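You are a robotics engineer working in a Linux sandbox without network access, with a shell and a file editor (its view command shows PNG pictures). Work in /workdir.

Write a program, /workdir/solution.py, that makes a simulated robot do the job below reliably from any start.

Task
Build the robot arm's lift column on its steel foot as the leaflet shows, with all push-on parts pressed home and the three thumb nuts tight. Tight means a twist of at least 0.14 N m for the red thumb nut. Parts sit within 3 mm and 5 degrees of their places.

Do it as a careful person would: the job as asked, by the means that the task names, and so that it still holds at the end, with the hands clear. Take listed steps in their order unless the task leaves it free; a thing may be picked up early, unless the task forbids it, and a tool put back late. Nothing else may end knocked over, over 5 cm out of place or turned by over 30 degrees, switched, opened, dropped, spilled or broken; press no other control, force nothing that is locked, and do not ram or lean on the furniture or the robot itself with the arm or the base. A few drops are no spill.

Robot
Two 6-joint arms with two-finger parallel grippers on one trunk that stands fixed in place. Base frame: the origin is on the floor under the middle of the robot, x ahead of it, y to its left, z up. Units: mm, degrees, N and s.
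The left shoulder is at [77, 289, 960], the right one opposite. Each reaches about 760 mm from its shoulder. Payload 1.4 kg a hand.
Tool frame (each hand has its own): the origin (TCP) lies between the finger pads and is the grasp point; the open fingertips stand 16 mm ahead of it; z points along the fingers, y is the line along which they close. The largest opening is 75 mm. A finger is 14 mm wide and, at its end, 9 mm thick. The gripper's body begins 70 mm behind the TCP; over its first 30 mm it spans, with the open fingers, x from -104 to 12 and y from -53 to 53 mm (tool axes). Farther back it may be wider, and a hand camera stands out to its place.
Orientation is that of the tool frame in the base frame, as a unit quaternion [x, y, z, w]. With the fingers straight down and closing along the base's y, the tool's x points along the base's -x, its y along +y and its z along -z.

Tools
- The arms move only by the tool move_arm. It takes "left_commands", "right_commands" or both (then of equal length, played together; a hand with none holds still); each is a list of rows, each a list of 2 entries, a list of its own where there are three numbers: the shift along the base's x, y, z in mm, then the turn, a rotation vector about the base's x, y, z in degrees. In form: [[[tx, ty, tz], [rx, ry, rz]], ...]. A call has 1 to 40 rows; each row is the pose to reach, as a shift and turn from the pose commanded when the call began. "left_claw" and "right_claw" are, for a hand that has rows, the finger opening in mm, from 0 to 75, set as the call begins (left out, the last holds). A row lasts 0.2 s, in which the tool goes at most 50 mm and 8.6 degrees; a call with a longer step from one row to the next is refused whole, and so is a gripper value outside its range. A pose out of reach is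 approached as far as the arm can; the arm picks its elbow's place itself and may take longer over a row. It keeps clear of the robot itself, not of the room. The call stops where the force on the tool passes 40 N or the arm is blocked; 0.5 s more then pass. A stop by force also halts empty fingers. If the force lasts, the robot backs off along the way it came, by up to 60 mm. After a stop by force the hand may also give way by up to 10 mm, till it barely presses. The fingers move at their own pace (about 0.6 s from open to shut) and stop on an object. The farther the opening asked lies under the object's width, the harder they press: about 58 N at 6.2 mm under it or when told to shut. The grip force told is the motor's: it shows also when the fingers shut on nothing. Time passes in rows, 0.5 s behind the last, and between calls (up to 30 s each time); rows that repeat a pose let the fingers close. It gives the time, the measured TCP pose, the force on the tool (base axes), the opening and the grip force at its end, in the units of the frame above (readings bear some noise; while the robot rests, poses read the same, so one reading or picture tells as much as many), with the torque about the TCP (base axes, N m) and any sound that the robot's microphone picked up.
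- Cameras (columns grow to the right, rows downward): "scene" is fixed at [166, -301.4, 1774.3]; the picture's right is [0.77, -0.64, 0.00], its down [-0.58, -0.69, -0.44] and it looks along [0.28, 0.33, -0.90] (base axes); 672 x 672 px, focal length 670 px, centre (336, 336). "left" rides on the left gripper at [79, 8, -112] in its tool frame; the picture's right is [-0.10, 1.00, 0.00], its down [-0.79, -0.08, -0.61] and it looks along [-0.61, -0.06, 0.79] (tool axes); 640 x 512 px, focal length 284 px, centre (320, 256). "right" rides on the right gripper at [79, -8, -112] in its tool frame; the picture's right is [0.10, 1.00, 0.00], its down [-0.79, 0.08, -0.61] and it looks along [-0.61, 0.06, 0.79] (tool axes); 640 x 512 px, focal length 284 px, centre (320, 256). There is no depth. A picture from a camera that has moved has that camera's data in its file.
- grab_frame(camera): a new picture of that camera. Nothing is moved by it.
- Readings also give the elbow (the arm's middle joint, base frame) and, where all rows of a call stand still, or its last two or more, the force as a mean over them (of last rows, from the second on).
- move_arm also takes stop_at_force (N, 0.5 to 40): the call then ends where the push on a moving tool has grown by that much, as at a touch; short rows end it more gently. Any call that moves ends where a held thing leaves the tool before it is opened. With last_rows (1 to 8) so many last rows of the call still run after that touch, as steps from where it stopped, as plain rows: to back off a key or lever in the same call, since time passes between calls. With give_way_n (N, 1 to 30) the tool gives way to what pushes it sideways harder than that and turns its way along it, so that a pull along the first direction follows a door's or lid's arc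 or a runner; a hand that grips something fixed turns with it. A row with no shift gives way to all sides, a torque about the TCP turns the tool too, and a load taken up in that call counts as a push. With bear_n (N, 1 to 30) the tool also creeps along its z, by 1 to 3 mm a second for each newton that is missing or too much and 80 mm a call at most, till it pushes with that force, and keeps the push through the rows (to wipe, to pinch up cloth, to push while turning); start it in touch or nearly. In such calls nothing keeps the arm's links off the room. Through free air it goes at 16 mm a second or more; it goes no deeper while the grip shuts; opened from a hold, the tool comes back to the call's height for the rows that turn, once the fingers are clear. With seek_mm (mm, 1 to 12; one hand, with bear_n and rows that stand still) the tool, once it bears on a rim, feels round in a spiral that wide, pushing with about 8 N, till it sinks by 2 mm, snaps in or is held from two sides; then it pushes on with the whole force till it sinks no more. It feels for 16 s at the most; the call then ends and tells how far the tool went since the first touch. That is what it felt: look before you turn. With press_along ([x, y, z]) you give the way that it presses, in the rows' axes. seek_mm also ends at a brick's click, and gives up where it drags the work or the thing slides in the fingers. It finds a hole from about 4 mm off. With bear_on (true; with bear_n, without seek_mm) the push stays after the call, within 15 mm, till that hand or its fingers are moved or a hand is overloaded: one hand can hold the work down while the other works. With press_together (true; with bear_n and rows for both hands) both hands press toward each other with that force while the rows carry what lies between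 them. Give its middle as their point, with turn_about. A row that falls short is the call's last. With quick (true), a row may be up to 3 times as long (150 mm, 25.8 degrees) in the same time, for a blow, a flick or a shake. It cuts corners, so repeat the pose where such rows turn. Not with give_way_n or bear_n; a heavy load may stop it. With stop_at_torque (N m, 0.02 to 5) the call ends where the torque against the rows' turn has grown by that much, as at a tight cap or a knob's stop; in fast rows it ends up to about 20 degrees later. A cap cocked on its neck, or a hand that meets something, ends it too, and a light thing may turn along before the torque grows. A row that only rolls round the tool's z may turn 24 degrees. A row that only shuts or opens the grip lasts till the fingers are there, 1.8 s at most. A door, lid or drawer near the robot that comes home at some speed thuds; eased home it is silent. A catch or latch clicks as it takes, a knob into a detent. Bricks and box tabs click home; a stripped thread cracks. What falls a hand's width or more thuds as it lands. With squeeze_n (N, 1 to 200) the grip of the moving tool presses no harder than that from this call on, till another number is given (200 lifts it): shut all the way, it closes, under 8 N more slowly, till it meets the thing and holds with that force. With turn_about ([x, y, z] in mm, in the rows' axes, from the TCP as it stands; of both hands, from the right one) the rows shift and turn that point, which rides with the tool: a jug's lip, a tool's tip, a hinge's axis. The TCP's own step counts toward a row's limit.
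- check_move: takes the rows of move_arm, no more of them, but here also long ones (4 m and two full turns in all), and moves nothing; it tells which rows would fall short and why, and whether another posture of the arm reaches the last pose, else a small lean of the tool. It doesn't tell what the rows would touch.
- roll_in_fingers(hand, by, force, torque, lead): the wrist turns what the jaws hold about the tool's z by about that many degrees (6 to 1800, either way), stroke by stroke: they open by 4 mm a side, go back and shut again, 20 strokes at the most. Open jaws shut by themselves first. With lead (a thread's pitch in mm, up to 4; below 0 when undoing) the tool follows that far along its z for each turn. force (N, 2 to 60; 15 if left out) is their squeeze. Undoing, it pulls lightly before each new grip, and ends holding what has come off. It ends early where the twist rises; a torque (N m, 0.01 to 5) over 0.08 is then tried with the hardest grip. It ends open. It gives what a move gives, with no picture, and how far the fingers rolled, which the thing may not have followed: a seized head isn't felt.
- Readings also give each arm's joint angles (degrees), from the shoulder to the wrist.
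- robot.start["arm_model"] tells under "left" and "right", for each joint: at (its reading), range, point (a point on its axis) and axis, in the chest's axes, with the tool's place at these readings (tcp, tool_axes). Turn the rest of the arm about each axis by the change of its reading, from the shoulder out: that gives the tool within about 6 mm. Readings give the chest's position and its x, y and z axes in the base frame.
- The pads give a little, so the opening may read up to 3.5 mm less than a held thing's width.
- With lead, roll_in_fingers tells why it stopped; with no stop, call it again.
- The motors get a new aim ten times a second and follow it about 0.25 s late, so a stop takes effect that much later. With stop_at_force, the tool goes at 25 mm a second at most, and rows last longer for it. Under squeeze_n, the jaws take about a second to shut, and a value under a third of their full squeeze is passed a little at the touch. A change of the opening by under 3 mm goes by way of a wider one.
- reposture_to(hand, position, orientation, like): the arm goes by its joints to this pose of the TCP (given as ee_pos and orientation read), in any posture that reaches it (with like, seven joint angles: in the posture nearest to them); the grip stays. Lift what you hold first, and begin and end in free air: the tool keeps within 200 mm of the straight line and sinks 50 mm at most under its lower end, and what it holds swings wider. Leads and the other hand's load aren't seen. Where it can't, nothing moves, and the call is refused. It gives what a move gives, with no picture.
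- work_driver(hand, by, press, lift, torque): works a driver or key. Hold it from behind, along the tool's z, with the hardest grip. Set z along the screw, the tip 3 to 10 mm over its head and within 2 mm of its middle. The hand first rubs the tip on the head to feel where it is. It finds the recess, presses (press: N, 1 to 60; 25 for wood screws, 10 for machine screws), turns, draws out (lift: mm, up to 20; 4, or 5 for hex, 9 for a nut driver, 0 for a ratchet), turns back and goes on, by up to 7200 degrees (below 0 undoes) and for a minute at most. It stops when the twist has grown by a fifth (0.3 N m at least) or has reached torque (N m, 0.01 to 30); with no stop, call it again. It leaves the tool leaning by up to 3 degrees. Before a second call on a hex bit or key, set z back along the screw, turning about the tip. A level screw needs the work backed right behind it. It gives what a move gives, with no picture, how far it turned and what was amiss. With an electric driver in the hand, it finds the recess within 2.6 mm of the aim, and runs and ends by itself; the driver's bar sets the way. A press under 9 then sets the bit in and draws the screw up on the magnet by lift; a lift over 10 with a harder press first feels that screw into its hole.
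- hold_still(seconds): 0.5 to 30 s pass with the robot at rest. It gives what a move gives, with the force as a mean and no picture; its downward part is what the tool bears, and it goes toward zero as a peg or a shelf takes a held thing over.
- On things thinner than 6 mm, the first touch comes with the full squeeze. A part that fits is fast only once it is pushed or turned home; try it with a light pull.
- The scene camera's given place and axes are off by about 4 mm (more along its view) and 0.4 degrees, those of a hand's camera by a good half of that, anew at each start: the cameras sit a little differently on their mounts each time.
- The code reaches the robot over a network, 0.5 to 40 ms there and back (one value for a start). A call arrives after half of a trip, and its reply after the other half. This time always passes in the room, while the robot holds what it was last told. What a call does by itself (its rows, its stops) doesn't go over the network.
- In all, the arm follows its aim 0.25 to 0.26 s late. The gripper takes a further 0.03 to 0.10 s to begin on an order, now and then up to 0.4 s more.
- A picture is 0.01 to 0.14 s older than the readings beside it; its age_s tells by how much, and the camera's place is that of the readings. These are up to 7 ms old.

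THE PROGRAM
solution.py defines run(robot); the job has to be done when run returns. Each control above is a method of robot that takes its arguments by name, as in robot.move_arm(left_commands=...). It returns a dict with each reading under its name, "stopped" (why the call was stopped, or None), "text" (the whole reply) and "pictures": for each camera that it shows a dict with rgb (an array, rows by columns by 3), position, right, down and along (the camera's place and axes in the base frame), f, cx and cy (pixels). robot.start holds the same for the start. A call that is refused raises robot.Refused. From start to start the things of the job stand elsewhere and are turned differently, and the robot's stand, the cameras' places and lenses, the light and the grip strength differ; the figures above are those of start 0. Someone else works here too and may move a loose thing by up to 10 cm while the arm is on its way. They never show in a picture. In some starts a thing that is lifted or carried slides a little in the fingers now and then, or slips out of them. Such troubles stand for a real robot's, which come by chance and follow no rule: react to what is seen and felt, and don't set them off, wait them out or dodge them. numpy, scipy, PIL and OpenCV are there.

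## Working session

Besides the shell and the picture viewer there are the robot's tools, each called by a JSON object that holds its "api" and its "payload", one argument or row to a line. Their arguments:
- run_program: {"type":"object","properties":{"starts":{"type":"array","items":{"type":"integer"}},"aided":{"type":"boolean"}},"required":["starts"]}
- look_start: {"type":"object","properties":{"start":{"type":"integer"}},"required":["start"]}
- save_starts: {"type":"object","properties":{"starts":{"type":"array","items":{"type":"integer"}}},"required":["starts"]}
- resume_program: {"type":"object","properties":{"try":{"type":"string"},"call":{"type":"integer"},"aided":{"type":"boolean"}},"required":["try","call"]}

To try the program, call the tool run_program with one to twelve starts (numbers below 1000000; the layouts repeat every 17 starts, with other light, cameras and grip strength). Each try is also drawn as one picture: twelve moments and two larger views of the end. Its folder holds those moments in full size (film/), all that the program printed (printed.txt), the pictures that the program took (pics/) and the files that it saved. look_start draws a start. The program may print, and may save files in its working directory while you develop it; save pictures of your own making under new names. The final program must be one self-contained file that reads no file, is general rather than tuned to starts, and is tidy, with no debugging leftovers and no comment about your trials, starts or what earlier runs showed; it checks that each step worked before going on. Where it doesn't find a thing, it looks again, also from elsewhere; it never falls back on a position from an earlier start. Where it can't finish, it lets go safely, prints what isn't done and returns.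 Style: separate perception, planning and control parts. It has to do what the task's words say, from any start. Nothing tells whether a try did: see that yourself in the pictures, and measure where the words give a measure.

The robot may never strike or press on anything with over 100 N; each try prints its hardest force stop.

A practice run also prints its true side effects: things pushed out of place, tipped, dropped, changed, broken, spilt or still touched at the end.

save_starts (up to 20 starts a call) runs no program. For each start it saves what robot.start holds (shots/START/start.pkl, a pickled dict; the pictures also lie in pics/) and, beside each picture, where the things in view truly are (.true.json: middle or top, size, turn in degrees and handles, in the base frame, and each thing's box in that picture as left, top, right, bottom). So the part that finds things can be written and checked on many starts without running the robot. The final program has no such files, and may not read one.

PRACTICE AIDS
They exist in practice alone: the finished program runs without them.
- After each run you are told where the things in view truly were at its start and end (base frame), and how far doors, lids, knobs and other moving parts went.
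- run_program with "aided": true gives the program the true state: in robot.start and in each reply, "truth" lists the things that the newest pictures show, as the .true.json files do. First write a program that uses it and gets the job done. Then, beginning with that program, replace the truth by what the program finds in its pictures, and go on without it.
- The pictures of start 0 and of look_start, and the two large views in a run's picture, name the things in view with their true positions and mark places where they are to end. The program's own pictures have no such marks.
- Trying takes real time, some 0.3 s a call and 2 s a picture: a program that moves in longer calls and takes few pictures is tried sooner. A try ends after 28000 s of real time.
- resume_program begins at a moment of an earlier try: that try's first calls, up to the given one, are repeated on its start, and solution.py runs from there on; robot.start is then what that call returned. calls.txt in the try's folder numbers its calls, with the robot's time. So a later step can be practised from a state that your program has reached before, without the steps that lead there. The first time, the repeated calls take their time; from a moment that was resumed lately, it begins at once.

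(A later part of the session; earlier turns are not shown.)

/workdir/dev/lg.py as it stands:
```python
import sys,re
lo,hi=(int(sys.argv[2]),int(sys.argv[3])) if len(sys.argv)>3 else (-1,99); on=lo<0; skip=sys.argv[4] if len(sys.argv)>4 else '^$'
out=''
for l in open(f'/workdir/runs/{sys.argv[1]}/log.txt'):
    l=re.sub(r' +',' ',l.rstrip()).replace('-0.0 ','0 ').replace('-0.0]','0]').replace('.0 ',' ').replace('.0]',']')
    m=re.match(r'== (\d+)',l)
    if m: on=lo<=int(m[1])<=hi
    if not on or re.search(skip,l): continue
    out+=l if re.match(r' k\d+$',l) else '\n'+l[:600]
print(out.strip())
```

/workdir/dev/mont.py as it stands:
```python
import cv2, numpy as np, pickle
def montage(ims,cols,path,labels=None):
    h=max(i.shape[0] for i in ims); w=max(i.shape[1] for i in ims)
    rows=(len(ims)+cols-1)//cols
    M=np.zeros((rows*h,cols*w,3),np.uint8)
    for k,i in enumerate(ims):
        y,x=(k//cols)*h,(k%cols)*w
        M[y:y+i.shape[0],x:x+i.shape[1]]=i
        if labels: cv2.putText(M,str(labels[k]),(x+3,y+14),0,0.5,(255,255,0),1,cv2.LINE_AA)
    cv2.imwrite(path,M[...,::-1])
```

View /workdir/tmp/a.png

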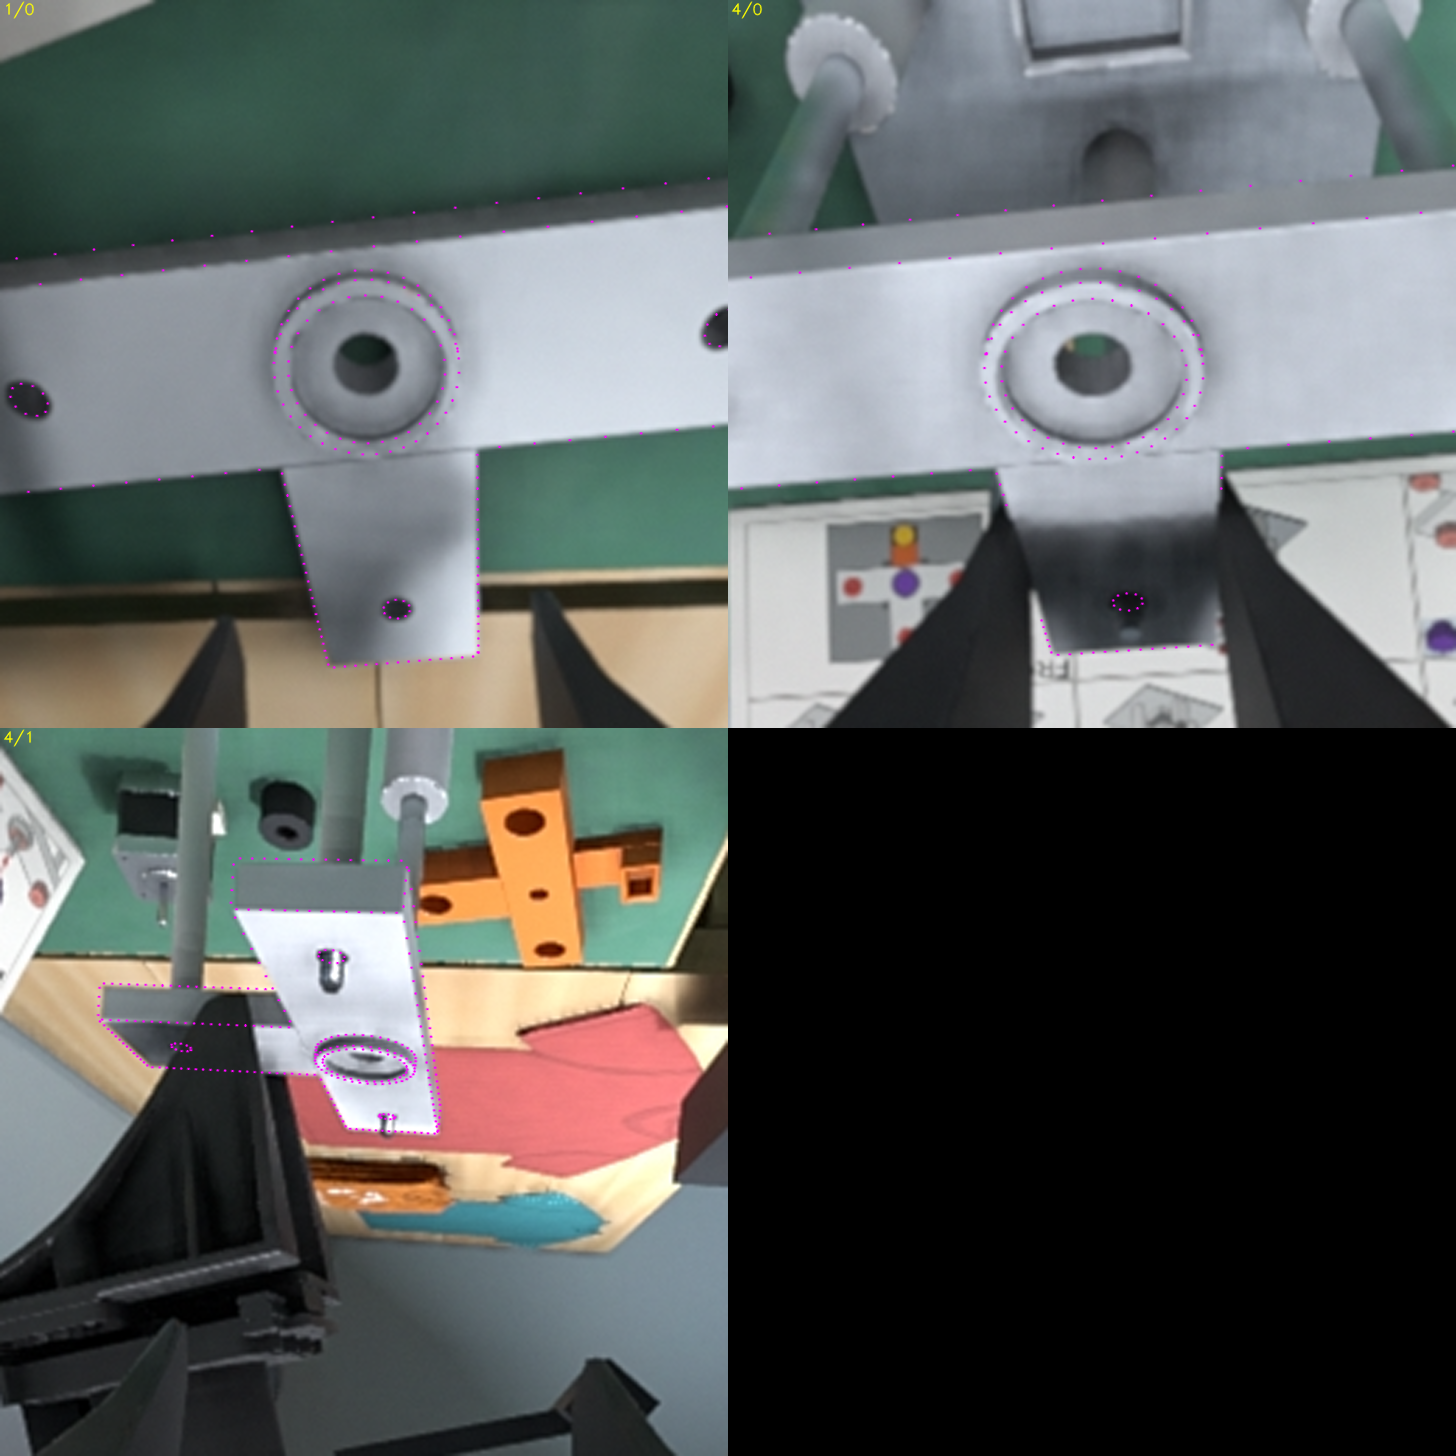

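View /workdir/tmp/b.png

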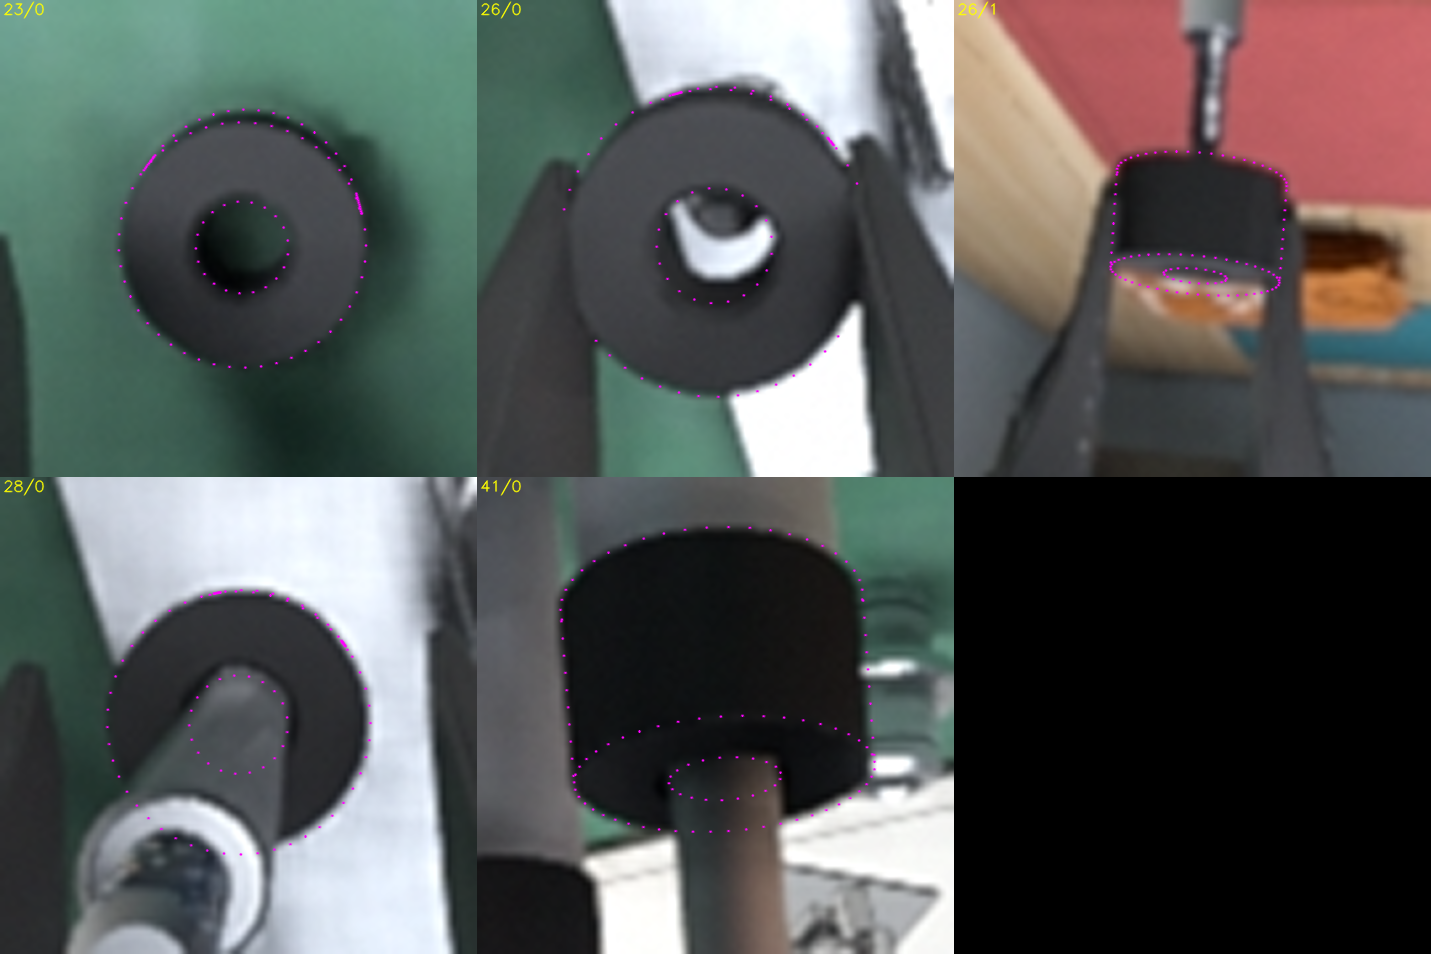

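```bash
cd /workdir/dev; python lg.py 022_start6 0 10 | cut -c1-330 | head -150
```

```text
== 0 stepper motor (0, 0, 8) call 38 t 88 cpu 39
 plan False right merit 19.9 tilt 24 grip (0,0,24) 42 drop 0 heading 130.0
 pick fit 0.78 [-0.5 -0.8 -0.4 -0.3] k1
 hold [0.5 0.1 0.8 -0.1 0.4 -0.2]
 shut c45 F [4.2 2.1 1.7] w 41.5
 set down c49 F [0.7 -0.5 1.5] w 41.5 stopped in row 5 (right hand): the force on the to
 plan True left merit 26.4 tilt 60 grip (0,-14,29) 42 drop 0 heading 0.04
 pick fit 0.73 [0.1 2.9 -0.3 1.1] k2
 hold [0.5 0.2 -0.4 0 -0.5 -0.1]
 shut c58 F [0.5 -0.8 -0.3] w 41.7
 vantage 0.73 10
 anchor (0.69,0.70) [-0.2 0.4 -0.2] [-0.4 -1.5 0.7] held 0.58 [-0.2 0.1 -0.6 0.7 0 -0.8] k3
 off [2.8 -0.4 10.1 1.3 1.5 -1.5]
 anchor (0.75,0.72) [-0.1 0.2 -0.2] [-0.6 -1.6 -0.1] held 0.57 [0.2 -0.2 -0.4 -0.3 -0.1 -0.5] k4
 off [-0.3 0.2 -0.5 -0.1 0.1 -0.2]
 7:7.6 [0.2 0.2] -0.80; 0:-0.7 [0.5 0.6] -0.40;
 anchor (0.68,0.70) [-0.2 0.1 -0.1] [-0.6 -1.5 -0.1] held 0.69 [0.9 -0.3 1.2 -1.2 0.1 -0.2] k5
 off [0.6 -0.2 0.7 -1.4 0.1 -0.4] truth (([-1 0.5],[8 69],0,0))
 seen at (-0.65,0.00) truth (([0 0.5],[8 68],0,0)) k6
== 1 limit switch (0, -52, 56) call 74 t 173.7 cpu 59
 plan True right merit 28.8 tilt 32 grip (0,0,12.5) 19.4 drop 0 heading 0.04
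 pick fit 0.81 [0.2 2.5 -0.6 -0.8] k7
 hold [-0.9 0.7 -0.8 0.1 -0.2 -0.1]
 shut c81 F [-2.4 -1.3 0.1] w 18.8
 vantage 0.48 5
 anchor (0.68,0.70) [0.7 -0.4 -0.2] [-1 -0.5 0.2] held 0.56 [-0.2 -2.4 1.8 0.6 0.2 0.2] k8
 off [1.8 -1.4 10.3 0.4 0.2 0]
 anchor (0.69,0.69) [0.6 -0.5 -0.4] [-1 -0.3 0.3] held 0.60 [0.1 1 -0.1 2.2 0.1 -0.1] k9
 off [-0.4 0.5 0.3 2.2 0 -0.1]
 anchor (0.68,0.69) [0.1 0.1 -0.6] [-1 -0.3 0.1] held 0.58 [-0.1 0.3 0 1 0.1 0.1] k10
 off [-0.6 -0.2 -0.9 1 -0.1 -0.1]
 2:4.3 [-0.3 -0.6] 3.5; m1:3.4 [-0.1 -0.6] 5.5; m-0:2.7 [-1 -0.5] 5.5; m-1:2.1 [-0.2 -0.5] 6.6;
 bear 5 at 0 c98 d [-0.5 -1.2] F [-1.7 -2.3 6.9] w 18.8
 bear 10 at -2.3 c99 d [-1.3 -0.8] F [-0.6 -2.8 8.4] w 18.8 snap
 anchor (0.65,0.70) [0.4 -0.3 -0.6] [-0.8 -0.6 0.2] held 0.68 [0.1 0.6 -0.6 -3.4 -0.3 0.5] k11
 off [0 0.4 -0.4 -3.5 -0.4 0.6] truth (([0 -51],[56 83],-180,4))
 seen at (-0.29,0.77) truth (([0 -51],[56 83],-180,3)) k12
== 2 shaft coupler (0, 0, 56) call 105 t 220 cpu 70
 plan True right merit 26.5 tilt -15 grip (0,0,16) 18.7 drop 0 heading 162.0
 pick fit 0.90 [0.8 1.9 0 0] k13
 hold [-0.7 1.4 0.7 0 0.1 -0.2]
 shut c112 F [-3 -0.6 0.4] w 17.6 snap
 vantage 0.36 6
 anchor (0.61,0.60) [2.4 -1.7 -0.1] [-0.3 0 -1.4] held 0.74 [0 -0.4 0.4 -0.3 0.1 0] k14
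 off [-1.1 1.2 9 -0.3 0 0]
 anchor (0.61,0.57) [1.9 -1.6 -0.1] [-0.3 -0.6 -1.5] held 0.74 [-0.1 -0.1 0.2 -0.1 0 0] k15
 off [-0.5 -0.3 0.9 -0.3 0 0]
 8:8.2 [0.2 0.8] 0.50; 1:1.1 [-0.1 1.3] 0.30;
 bear 5 at -1.1 c124 d [0.1 0.3] F [-0.8 -0.2 5.4] w 17.6 snap
 anchor (0.64,0.58) [2 -1.1 -0.1] [-0.3 -1 -1.4] held 0.84 [0.5 0.2 0 0.1 -1.1 0] k16
 off [0.8 -0.7 0.2 0.2 -0.9 0.1] truth (([-1 0],[56 81],-158,1))
 seen at (-3.0,0.76) truth (([0 0],[56 81],-158,0)) k17
== 3 spindle (0, 0, 69) call 130 t 266.5 cpu 80
 plan True left merit 30.9 tilt 39 grip (0,0,95) 8 drop 0 heading -30.0
 pick fit 0.84 [-1.3 1.2 0 0] k18
 hold [1.8 -0.4 -1.2 -0.3 -0.6 0.1]
 shut c139 F [-2.5 1 -0.4] w 6.1
 vantage 0.53 8
 anchor (0.79,0.57) [-0.3 0.4 -0.5] [-1.4 -1.6 -0.9] held 0.63 [0.4 -0.2 1.4 0 0.3 0] k19
 off [1.5 1.6 10.1 -0.1 0 0]
 anchor (0.75,0.57) [0.1 0.5 0] [-1.6 -1.8 -0.9] held 0.65 [-0.3 0.2 0.1 0.2 0.4 0] k20
 off [0.5 -0.3 0.8 0.1 0.3 0]
 8:8.9 [0.2 0.2] 1.80; 1:1.8 [-0.2 -0.4] 2.9;
 bear 5 at 0.1 c151 d [-1.4 0] F [1.4 -1.3 7.1] w 5.9 snap
 anchor (0.69,0.60) [-0.7 0.8 -0.6] [-1.4 -1.7 -1.8] held 0.66 [-0.7 0.1 -0.5 0.1 1.1 0] k21
 off [-1.5 0.1 0.3 0.1 1.1 0.1] truth (([-1 -1],[69 208],-6,1))
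 seen at (-0.40,0.85) truth (([0 0],[69 208],-6,0)) k22
== 4 bump stop (0, 58, 75) call 157 t 311.1 cpu 88
 plan True left merit 28.3 tilt -21 grip (0,0,2.5) 27.8 drop 0 heading 78.0
 pick fit 0.89 [0.8 -0.6 -0.5 0] k23
 hold [0.1 0.1 -0.1 0 0.2 0.1]
 shut c164 F [-1.3 2 1.3] w 25.8 snap
 vantage 0.56 10
 anchor (0.71,0.69) [0.6 0.9 -1.1] [-0.1 -1.9 -1.4] held 0.67 [0.5 0.3 2.3 -0.5 -3.7 0] k24
 off [3 1 10.1 0 -4.2 0]
 anchor (0.73,0.71) [0.3 0.4 -1.1] [-0.1 -2.9 -1.1] held 0.74 [0.3 0 0.4 -0.2 -1.4 0] k25
 off [-0.3 0 0.5 -0.1 -1.7 0]
 anchor (0.67,0.67) [0.4 0.3 -0.9] [0 -3.3 -0.8] held 0.72 [0.1 0.1 0.7 -0.1 -0.4 0] k26
 off [0.5 0 0.7 -0.1 -0.5 0]
 113:113.7 [0.1 -0.3] 1.30; 106:105.9 [-0.1 -0.8] 1.10; 99:98.9 [-0.4 -0.8] 0.60; 92:92 [-0.6 -0.9] 0.90; 85:87.4 [-0.8 -1.7] 3.1; m84:87.3 [-0.8 -2.1] 4.2; m84:87.2 [-1.2 -1.3] 2.1; m84:87.2 [-0.6 -2.4] 3.1; m84:86.8 [0.2 -0.7] 3.9; m83:86 [0.1 0.2] 3.8; m83:85.9 [-0.9 -0.2] 5.9; m82:85.6 [-1.6 -1.2] 3.5; m82:85.7 [-1.1 -2.5] 5
 anchor (0.60,0.61) [0.3 1 0.6] [-0.5 -1.3 -0.7] held 0.85 [0.3 -0.2 -3.2 0 -0.5 0] k27
 off [-0.2 0 0.5 -0.1 0.2 0.5] truth (([0 58],[75 94],-53,5))
 seen at (-3.9,0.95) truth (([0 58],[75 91],-53,0)) k28
== 5 bump stop (58, 0, 75) call 215 t 401.6 cpu 99
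 plan True right merit 27.9 tilt -21 grip (0,0,2.5) 27.8 drop 0 heading -66.0
 pick fit 0.91 [1.8 -0.1 -0.1 0] k29
 hold [-0.4 0.1 -0.1 -0.2 0.2 -0.4]
 shut c223 F [-0.4 -1.8 0.7] w 26 snap
 vantage 0.56 14
 anchor (0.71,0.71) [1 -0.4 -0.4] [-0.9 0.4 -0.1] held 0.69 [-0.8 -0.4 1.8 -0.1 -0.4 0] k30
 off [2 -1.2 7.9 0.1 -0.5 0]
 anchor (0.70,0.73) [1.2 0 0.3] [-0.2 -0.9 1.4] held 0.67 [0.1 0.1 1.4 0.2 -4.4 0] k31
 off [0.1 1 1.7 0 -4.4 0]
 anchor (0.71,0.75) [0.2 0 0] [-0.7 -0.2 0.2] held 0.59 [0.3 0 0 -0.1 -1.7 0] k32
 off [0.1 -1 0.5 -0.3 -1.5 0]
 anchor (0.70,0.76) [0 -0.1 -0.5] [-1.2 0 0.5] held 0.66 [0.1 0 0.1 -0.1 -0.1 0] k33
 off [-0.3 -0.1 -0.4 0 -0.2 0]
 113:113 [-1.3 -0.2] 0.00; 106:107.1 [-0.9 0.3] 1.00; 99:100.9 [-1.1 0.3] 0.50; 92:94.7 [-0.9 0.3] 0.20; m91:92.6 [-1 0] 0.90; 84:89.5 [-1.8 0.7] 3.3; m86:89.7 [-1.2 0.1] 3.4; m86:89.7 [-1.3 -0.7] 3.4; m86:89.3 [-1.1 -0.5] 2.7; m86:89.2 [-0.7 0.4] 4.6; m86:89.4 [-0.7 0.7] 2.8; m86:89.5 [-2 0.6] 3.3; m86:89.5 [-2.7 -0.5] 4.6; m86
 anchor (0.73,0.75) [0.4 -0.7 -0.1] [-0.5 0.2 0] held 0.70 [0 0 -0.4 0.3 0.1 0] k34
 off [0.1 -0.7 88.9 -0.1 1.2 -0.2] truth (([58 0],[160 181],92,7))
 seen at (-5.3,0.91) truth (([58 0],[75 91],91,0)) k35
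== 6 bump stop (-58, 0, 75) call 275 t 499.5 cpu 114
 plan True left merit 27.8 tilt 45 grip (0,0,2.5) 27.8 drop 30 heading -18.0
 pick fit 0.85 [1.3 -1.9 -1.3 0] k36
 hold [-1 0.1 0.3 -0.1 0 0]
 shut c281 F [2.4 -1.5 1.4] w 26.0
 vantage 0.39 8
 anchor (0.68,0.64) [-0.6 0.4 0.1] [-0.3 -2.2 -1.9] held 0.56 [-1.5 0.5 1.5 0.2 2.4 0] k37
 off [-1.3 0.1 10.2 0.2 2.1 0]
 anchor (0.70,0.68) [-1.1 0.2 -0.7] [-0.2 -1.5 -1] held 0.52 [-0.6 0.1 1.6 0.2 6.8 0] k38
 off [-1.5 0.4 0.8 0.3 6.4 0]
 anchor (0.65,0.68) [-1 0.6 0.3] [-0.1 -1.3 -1.2] held 0.53 [0 -0.1 0 -0.1 0.2 0] k39
 off [-0.5 0.3 0.9 -0.2 0.6 0]
 113:113.9 [0.2 0.1] 2.1; 106:106.8 [1 0.6] 1.60; 99:101 [0.7 0.1] 7.0; m98:100.9 [1.1 0.6] 10.1; m97:97.1 [-1.1 0] 1.10; 90:91 [-1 -0.2] 6.5; 83:87 [-0.4 -0.1] 11.5; m83:87.1 [-0.4 -0.2] 1.80; m84:85.9 [-0.9 -0.6] 1.70; m82:83.1 [0.4 -0.4] 2.6; 75:76.4 [0.9 0.6] 4.9; 68:69.3 [0.8 0.4] 2.7; 61:63.3 [1 0.7] 6.3; 54:55.8 [0.7 0.6]
 anchor (0.56,0.69) [-1.9 -1.5 0.5] [-0.1 -1.4 -1.1] held 0.60 [0.1 0.1 -1.1 -0.2 -0.7 0] k40
 off [0.7 0.2 30.7 -0.5 -0.7 -0.2] truth (([-58 0],[104 123],-113,4))
 seen at (-0.69,0.92) truth (([-58 0],[75 91],-113,0)) k41
== 7 carriage (0, 0, 91) call 319 t 570 cpu 125
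 plan True left merit 29.2 tilt 39 grip (0,-50,2.5) 30 drop 0 heading 0.04
 pick fit 0.88 [0.6 1.7 -0.9 0.2] k42
 hold [0 0.3 0.8 0.1 0 -0.1]
 shut c327 F [0 0.5 0.4] w 29.4
 vantage 0.64 5
 anchor (0.68,0.72) [-0.2 -0.7 0.3] [-0.5 -1.2 0.1] held 0.75 [-1.1 -1 -0.1 -0.2 0.1 0.7] k43
 off [-0.3 -2.3 6.8 -0.5 0.4 0.2]
 anchor (0.70,0.71) [0.3 -0.4 -0.1] [-1.1 -1.1 -0.2] held 0.80 [0.1 0.2 0 0 -0.1 -0.1] k44
 off [-1.2 0.6 -0.4 -0.2 -0.2 0]
 114:115.3 [0.4 0.5] 0.40; 107:108.4 [1 0.5] -0.30; 100:101.2 [0.4 0.8] 0.30; 93:95.1 [0.5 0.8] 0.30; m92:93 [0.6 0.8] 0.80; 85:86.7 [0.5 0.6] -0.30; m83:84.2 [0.2 1.1] -0.90; 76:77.8 [-0.3 0.1] 1.00; 69:70.5 [-0.2 0.9] -1.10; 62:63.4 [0.6 1.1] 0.80; 55:56.9 [0 0.7] 1.50; 48:49.8 [0.2 1] 0.40; 41:42.1 [0.2 1.4] 0.00; 34:35.6 [0.
 bear 5 at 0.1 c360 d [-0.1 0.9] F [0.7 -1.1 2.2] w 29.4
 bear 10 at -0.9 c361 d [-0.6 1.7] F [1.3 -2.1 6.5] w 29.4
 bear 15 at -1.8 c362 d [-1.4 2.3] F [-0.3 -2.6 9.2] w 29.4
 bear 20 at -2.9 c363 d [-2.6 3] F [-0.3 -2.6 13.1] w 29.4
 anchor (0.68,0.69) [-0.7 -0.9 -0.7] [-0.5 -0.7 -0.6] held 0.72 [-0.1 0.1 -0.2 -0.1 0 0] k45
 off [-1.3 1.3 0.1 0.4 0 -0.3] truth (([-1.1 1],[91 110],-1,1))
 seen at (-0.45,0.85) truth (([-1.1 1],[91 109],-1,0)) k46
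== 8 rod bearing (0, 58, 93) call 369 t 642.5 cpu 136
 plan True right merit 26.6 tilt 45 grip (0,0,22) 18.6 drop 0 heading 90.0
 pick fit 0.73 [0 -0.4 0.3 0] k47
 hold [-0.4 -1.1 -0.2 -0.1 0.2 0.1]
 shut c376 F [-0.3 1.1 0.5] w 17.6
 vantage 0.48 13
 anchor (0.67,0.77) [0.9 -1.7 -1.1] [-0.1 -1.1 1] held 0.57 [0.4 -0.1 0.6 0.4 -0.5 0] k48
 off [-1.9 -0.4 8.1 0.6 -0.6 0]
 anchor (0.68,0.74) [1.5 -2.2 -1.8] [0.7 -0.9 2.2] held 0.54 [-0.7 0 -0.3 -0.1 1.3 0] k49
 off [-1.3 0.4 -3.3 0.5 1.4 0]
 anchor (0.65,0.75) [1 -1.9 -1.9] [1 -0.6 2.7] held 0.57 [1.1 0 0.1 0 -1.1 0] k50
 off [1.2 -0.8 0.5 -0.5 -0.6 0]
 anchor (0.66,0.76) [1 -2.3 -1.3] [0.4 -0.8 2.4] held 0.60 [0.3 0 0.1 0.5 0.3 0] k51
 off [0 0.1 2.2 0.4 -0.1 0]
 95:95.1 [-0.9 0.3] 0.50; 88:87.2 [-0.9 -0.1] 0.40; 81:81.2 [-0.3 0.5] -1.10; 74:74.2 [-0.5 0.8] 0.50; 67:66.3 [-0.4 0.8] -1.60; 60:61.1 [-0.2 0.5] 0.30; 53:54.7 [0.3 0.3] -0.10; 46:47.6 [-0.3 0.6] 1.00; 39:40.1 [-0.1 0.5] 0.80; 32:33 [-0.1 0.2] -0.90; 25:27 [-0.2 0.5] 0.90; m24:24.1 [-0.5 1.1] -1.50; 17:18.8 [-0.8 1.1] 0.50; m1
```

```bash
cd /workdir/dev; python lg.py 025_start10 | cut -c1-300 | head -60; ls ../runs/022_start6/ | head -20; tail -5 ../runs/022_start6/calls.txt | cut -c1-300
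```

```text
0 192.3 at -123.5 [-0.1 2.7 6.2] F [2.1 4.1 3.7] M [0.02 0.1 0. ] w 20.3 [17.6] stopped in row 14 (right hand): the torque grew by the amount asked; t k1
 back 195 [-1.2 0.6 4.5] z 5.2 6 0.62
 1 200.8 at -124.9 [-0.7 1.8 3.9] F [2.1 1.7 2.5] M [ 0.02 0.03 -0.05] w 21.1 [11.2] stopped in row 14 (right hand): the torque grew by the amount asked; t k2
 back 203.6 [-0.9 -0.2 5.3] z 4.8 5.5 0.63
 2 209.6 at -126.9 [-1.2 1 3.6] F [-0.3 -0.2 3] M [-0.05 -0.02 -0.05] w 20.5 [8.3] stopped in row 14 (right hand): the torque grew by the amount asked; t k3
 back 212.7 [-1.7 0.4 5.1] z 4.5 5.2 0.51
 3 218.7 at -131 [-1.2 1.7 4.4] F [2.2 2.6 1.8] M [-0.07 0.05 0. ] w 21.4 [13.4] stopped in row 14 (right hand): the torque grew by the amount asked; t k4
 back 221.6 [-0.9 0.8 4.2] z 4.1 4.6 0.65
 4 227.4 at -132.9 [-1.8 1.1 3.8] F [2.1 2.4 3.3] M [-0.02 0.04 -0.06] w 20.5 [15.5] stopped in row 14 (right hand): the torque grew by the amount asked; t k5
 back 230.4 [-0.8 0.2 4.4] z 3.7 4.1 0.56
 5 236.6 at -134.5 [-1.7 0.9 2.2] F [2.3 2.7 1.8] M [-0.03 0.03 -0.02] w 21.3 [9.4] stopped in row 14 (right hand): the torque grew by the amount asked; t k6
 back 239.6 [-0.2 0.3 4.2] z 3.4 3.8 0.68
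 6 245.8 at -136.6 [-1.8 1 2.9] F [3.3 3.3 3.2] M [ 0.01 0.05 -0.03] w 21.4 [12.1] stopped in row 14 (right hand): the torque grew by the amount asked; t k7
 back 248.8 [-0.7 0.4 2.9] z 3 3.6 0.65
 7 254.9 at -138 [-2.4 0.2 2.6] F [2.7 1.5 2] M [0.05 0.05 0. ] w 20.4 [15] stopped in row 14 (right hand): the torque grew by the amount asked; t k8
 back 257.9 [0.2 0 2.4] z 2.6 3.1 0.62
 8 263.8 at -138.9 [-1.8 0.7 1.6] F [2.6 2.7 3.2] M [-0.08 0.08 0.02] w 20.8 [15.2] stopped in row 14 (right hand): the torque grew by the amount asked; t k9
 back 266.7 [-0.2 0 2.5] z 2.2 2.6 0.60
 9 272.6 at -139.6 [-1.3 1.1 1.8] F [-0.1 -1.2 0.9] M [-0.08 0.08 0.02] w 20.6 [12.6] stopped in row 14 (right hand): the torque grew by the amount asked; t k10
 back 275.5 [0.6 -0.5 2.2] z 1.81 2.2 0.62
 10 281.6 at -139.7 [-1.9 0.3 1.4] F [-0.9 -3.6 0.2] M [0.19 0.03 0.22] w 20.8 [12] None
 back 284.6 [-1 -0.2 1.6] z 1.43
 11 289.5 at -139.8 [-1 1.2 0.8] F [-5.4 -6 0.2] M [ 0.14 -0.15 0.15] w 21.3 [15] None
 back 292.8 [-1.9 -0.4 1] z 1.04
 12 297.7 at -139.9 [-1.2 1.2 0.4] F [5.4 4.5 1.6] M [-0.09 0.1 0.02] w 21.3 [13.7] None k11
 back 301 [-0.8 0.2 0.8] z 0.65 1.04 0.65
 13 306.8 at -139.7 [-1.3 0.8 -0.4] F [-4.5 -6.1 0.2] M [0.09 0.01 0.08] w 21.4 [10] None
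 back 310.1 [-0.4 -0.1 -0.8] z 0.26
 14 316.5 at -139.6 [-1 1.4 -1.2] F [-4.2 -4.7 -0.3] M [ 0.01 -0.02 0.04] w 20.5 [16.2] None
 back 319.8 [-0.8 0.7 0.2] z -0.13
 15 325.4 at -139.7 [-1.6 0.9 -0.2] F [0.1 -0.7 0.8] M [ 0.1 -0.05 0.06] w 20.7 [14.5] stopped in row 14 (right hand): the torque grew by the amount asked; t k12
 back 328.4 [-0.6 -0.4 -0.1] z -0.51 -0.18 0.70
 squeeze 15 [9.7] -0.02
 -10:0.4 0.09; -20:0.2 0.02; -30:0.1 0.09; -40:0.2 0.02; -50:0.9 0.16; -60:0.6 0.20; -70:0.7 0.09; -80:0.1 0.04; -90:0.8 0.11; -100:0.9 0.11; -110:0.7 0.12; -120:-0.1 0.05; k13
 (-0.26,0.68)
 squeeze 30 [28.9] -0.02
 -10:0.5 0.08; -20:0.7 0.17; -30:1.8 0.25; -40:1.4 0.22; -50:0.6 0.16; -60:0.5 0.05; -70:2 0.41; -80:1 0.24; -90:0.8 0.10; -100:1 0.13; -110:1.6 0.33; -120:1.2 0.19; k14
 (-0.25,0.68)
 squeeze 58 [58] 0.05
 -10:2.2 0.35; -20:1.8 0.38; -30:0.4 0.14; -40:1.6 0.13; -50:2.9 0.50; -60:2.6 0.45; -70:0.7 0.16; -80:1.7 0.32; -90:1.3 -0.07 stopped in row 3 (right hand): the held thing left the tool; the commanded pose is now the measured one; -100:-0.3 0.02; -110:-0.3 0.06; -120:-0.3 0.11; k15
 (-0.22,0.83)
calls.txt
error.pkl
film
film.png
k001_pick.pkl
k002_pick.pkl
k003_sense.pkl
k004_sense.pkl
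k005_sense.pkl
k006_done.pkl
k007_pick.pkl
k008_sense.pkl
k009_sense.pkl
k010_sense.pkl
k011_sense.pkl
k012_done.pkl
k013_pick.pkl
k014_sense.pkl
k015_sense.pkl
k016_sense.pkl
419 701.3 s grab_frame
420 701.4 s grab_frame
421 703.5 s move_arm
422 704.4 s move_arm
423 704.4 s grab_frame
```

```bash
cd /workdir/dev; cat show_leaf.py; ls -la ../tmp/l.png; python -c "
import cv2; print(cv2.imread('../tmp/l.png').shape)"; (nohup python dry.py 0-18 2 5 9 12 14 11 15 > ../tmp/o1.txt 2>&1 &) ; (nohup python dry.py 0-18 3 4 10 16 0 1 13 > ../tmp/o2.txt 2>&1 &)
```

```text
import pickle,cv2,numpy as np
from mont import *
L=pickle.load(open(f'../runs/004_start3/log.pkl','rb'))
ims=[cv2.resize(l['pic']['rgb'][:300,60:580][::-1,::-1],None,fx=1.2,fy=1.2,interpolation=cv2.INTER_CUBIC) for l in L if l['tag'].startswith('leaf')]
montage(ims,3,'../tmp/a.png')
for s in (1,4,13):
    L=pickle.load(open(f'../runs/003_start{s}/log.pkl','rb'))
    print([ (i,l['tag'],l['cam'][0]) for i,l in enumerate(L)])
print(L[0]['truth'][:3])
-rw-r--r-- 1 agent agent 1650700 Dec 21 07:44 ../tmp/l.png
(1320, 1240, 3)
```

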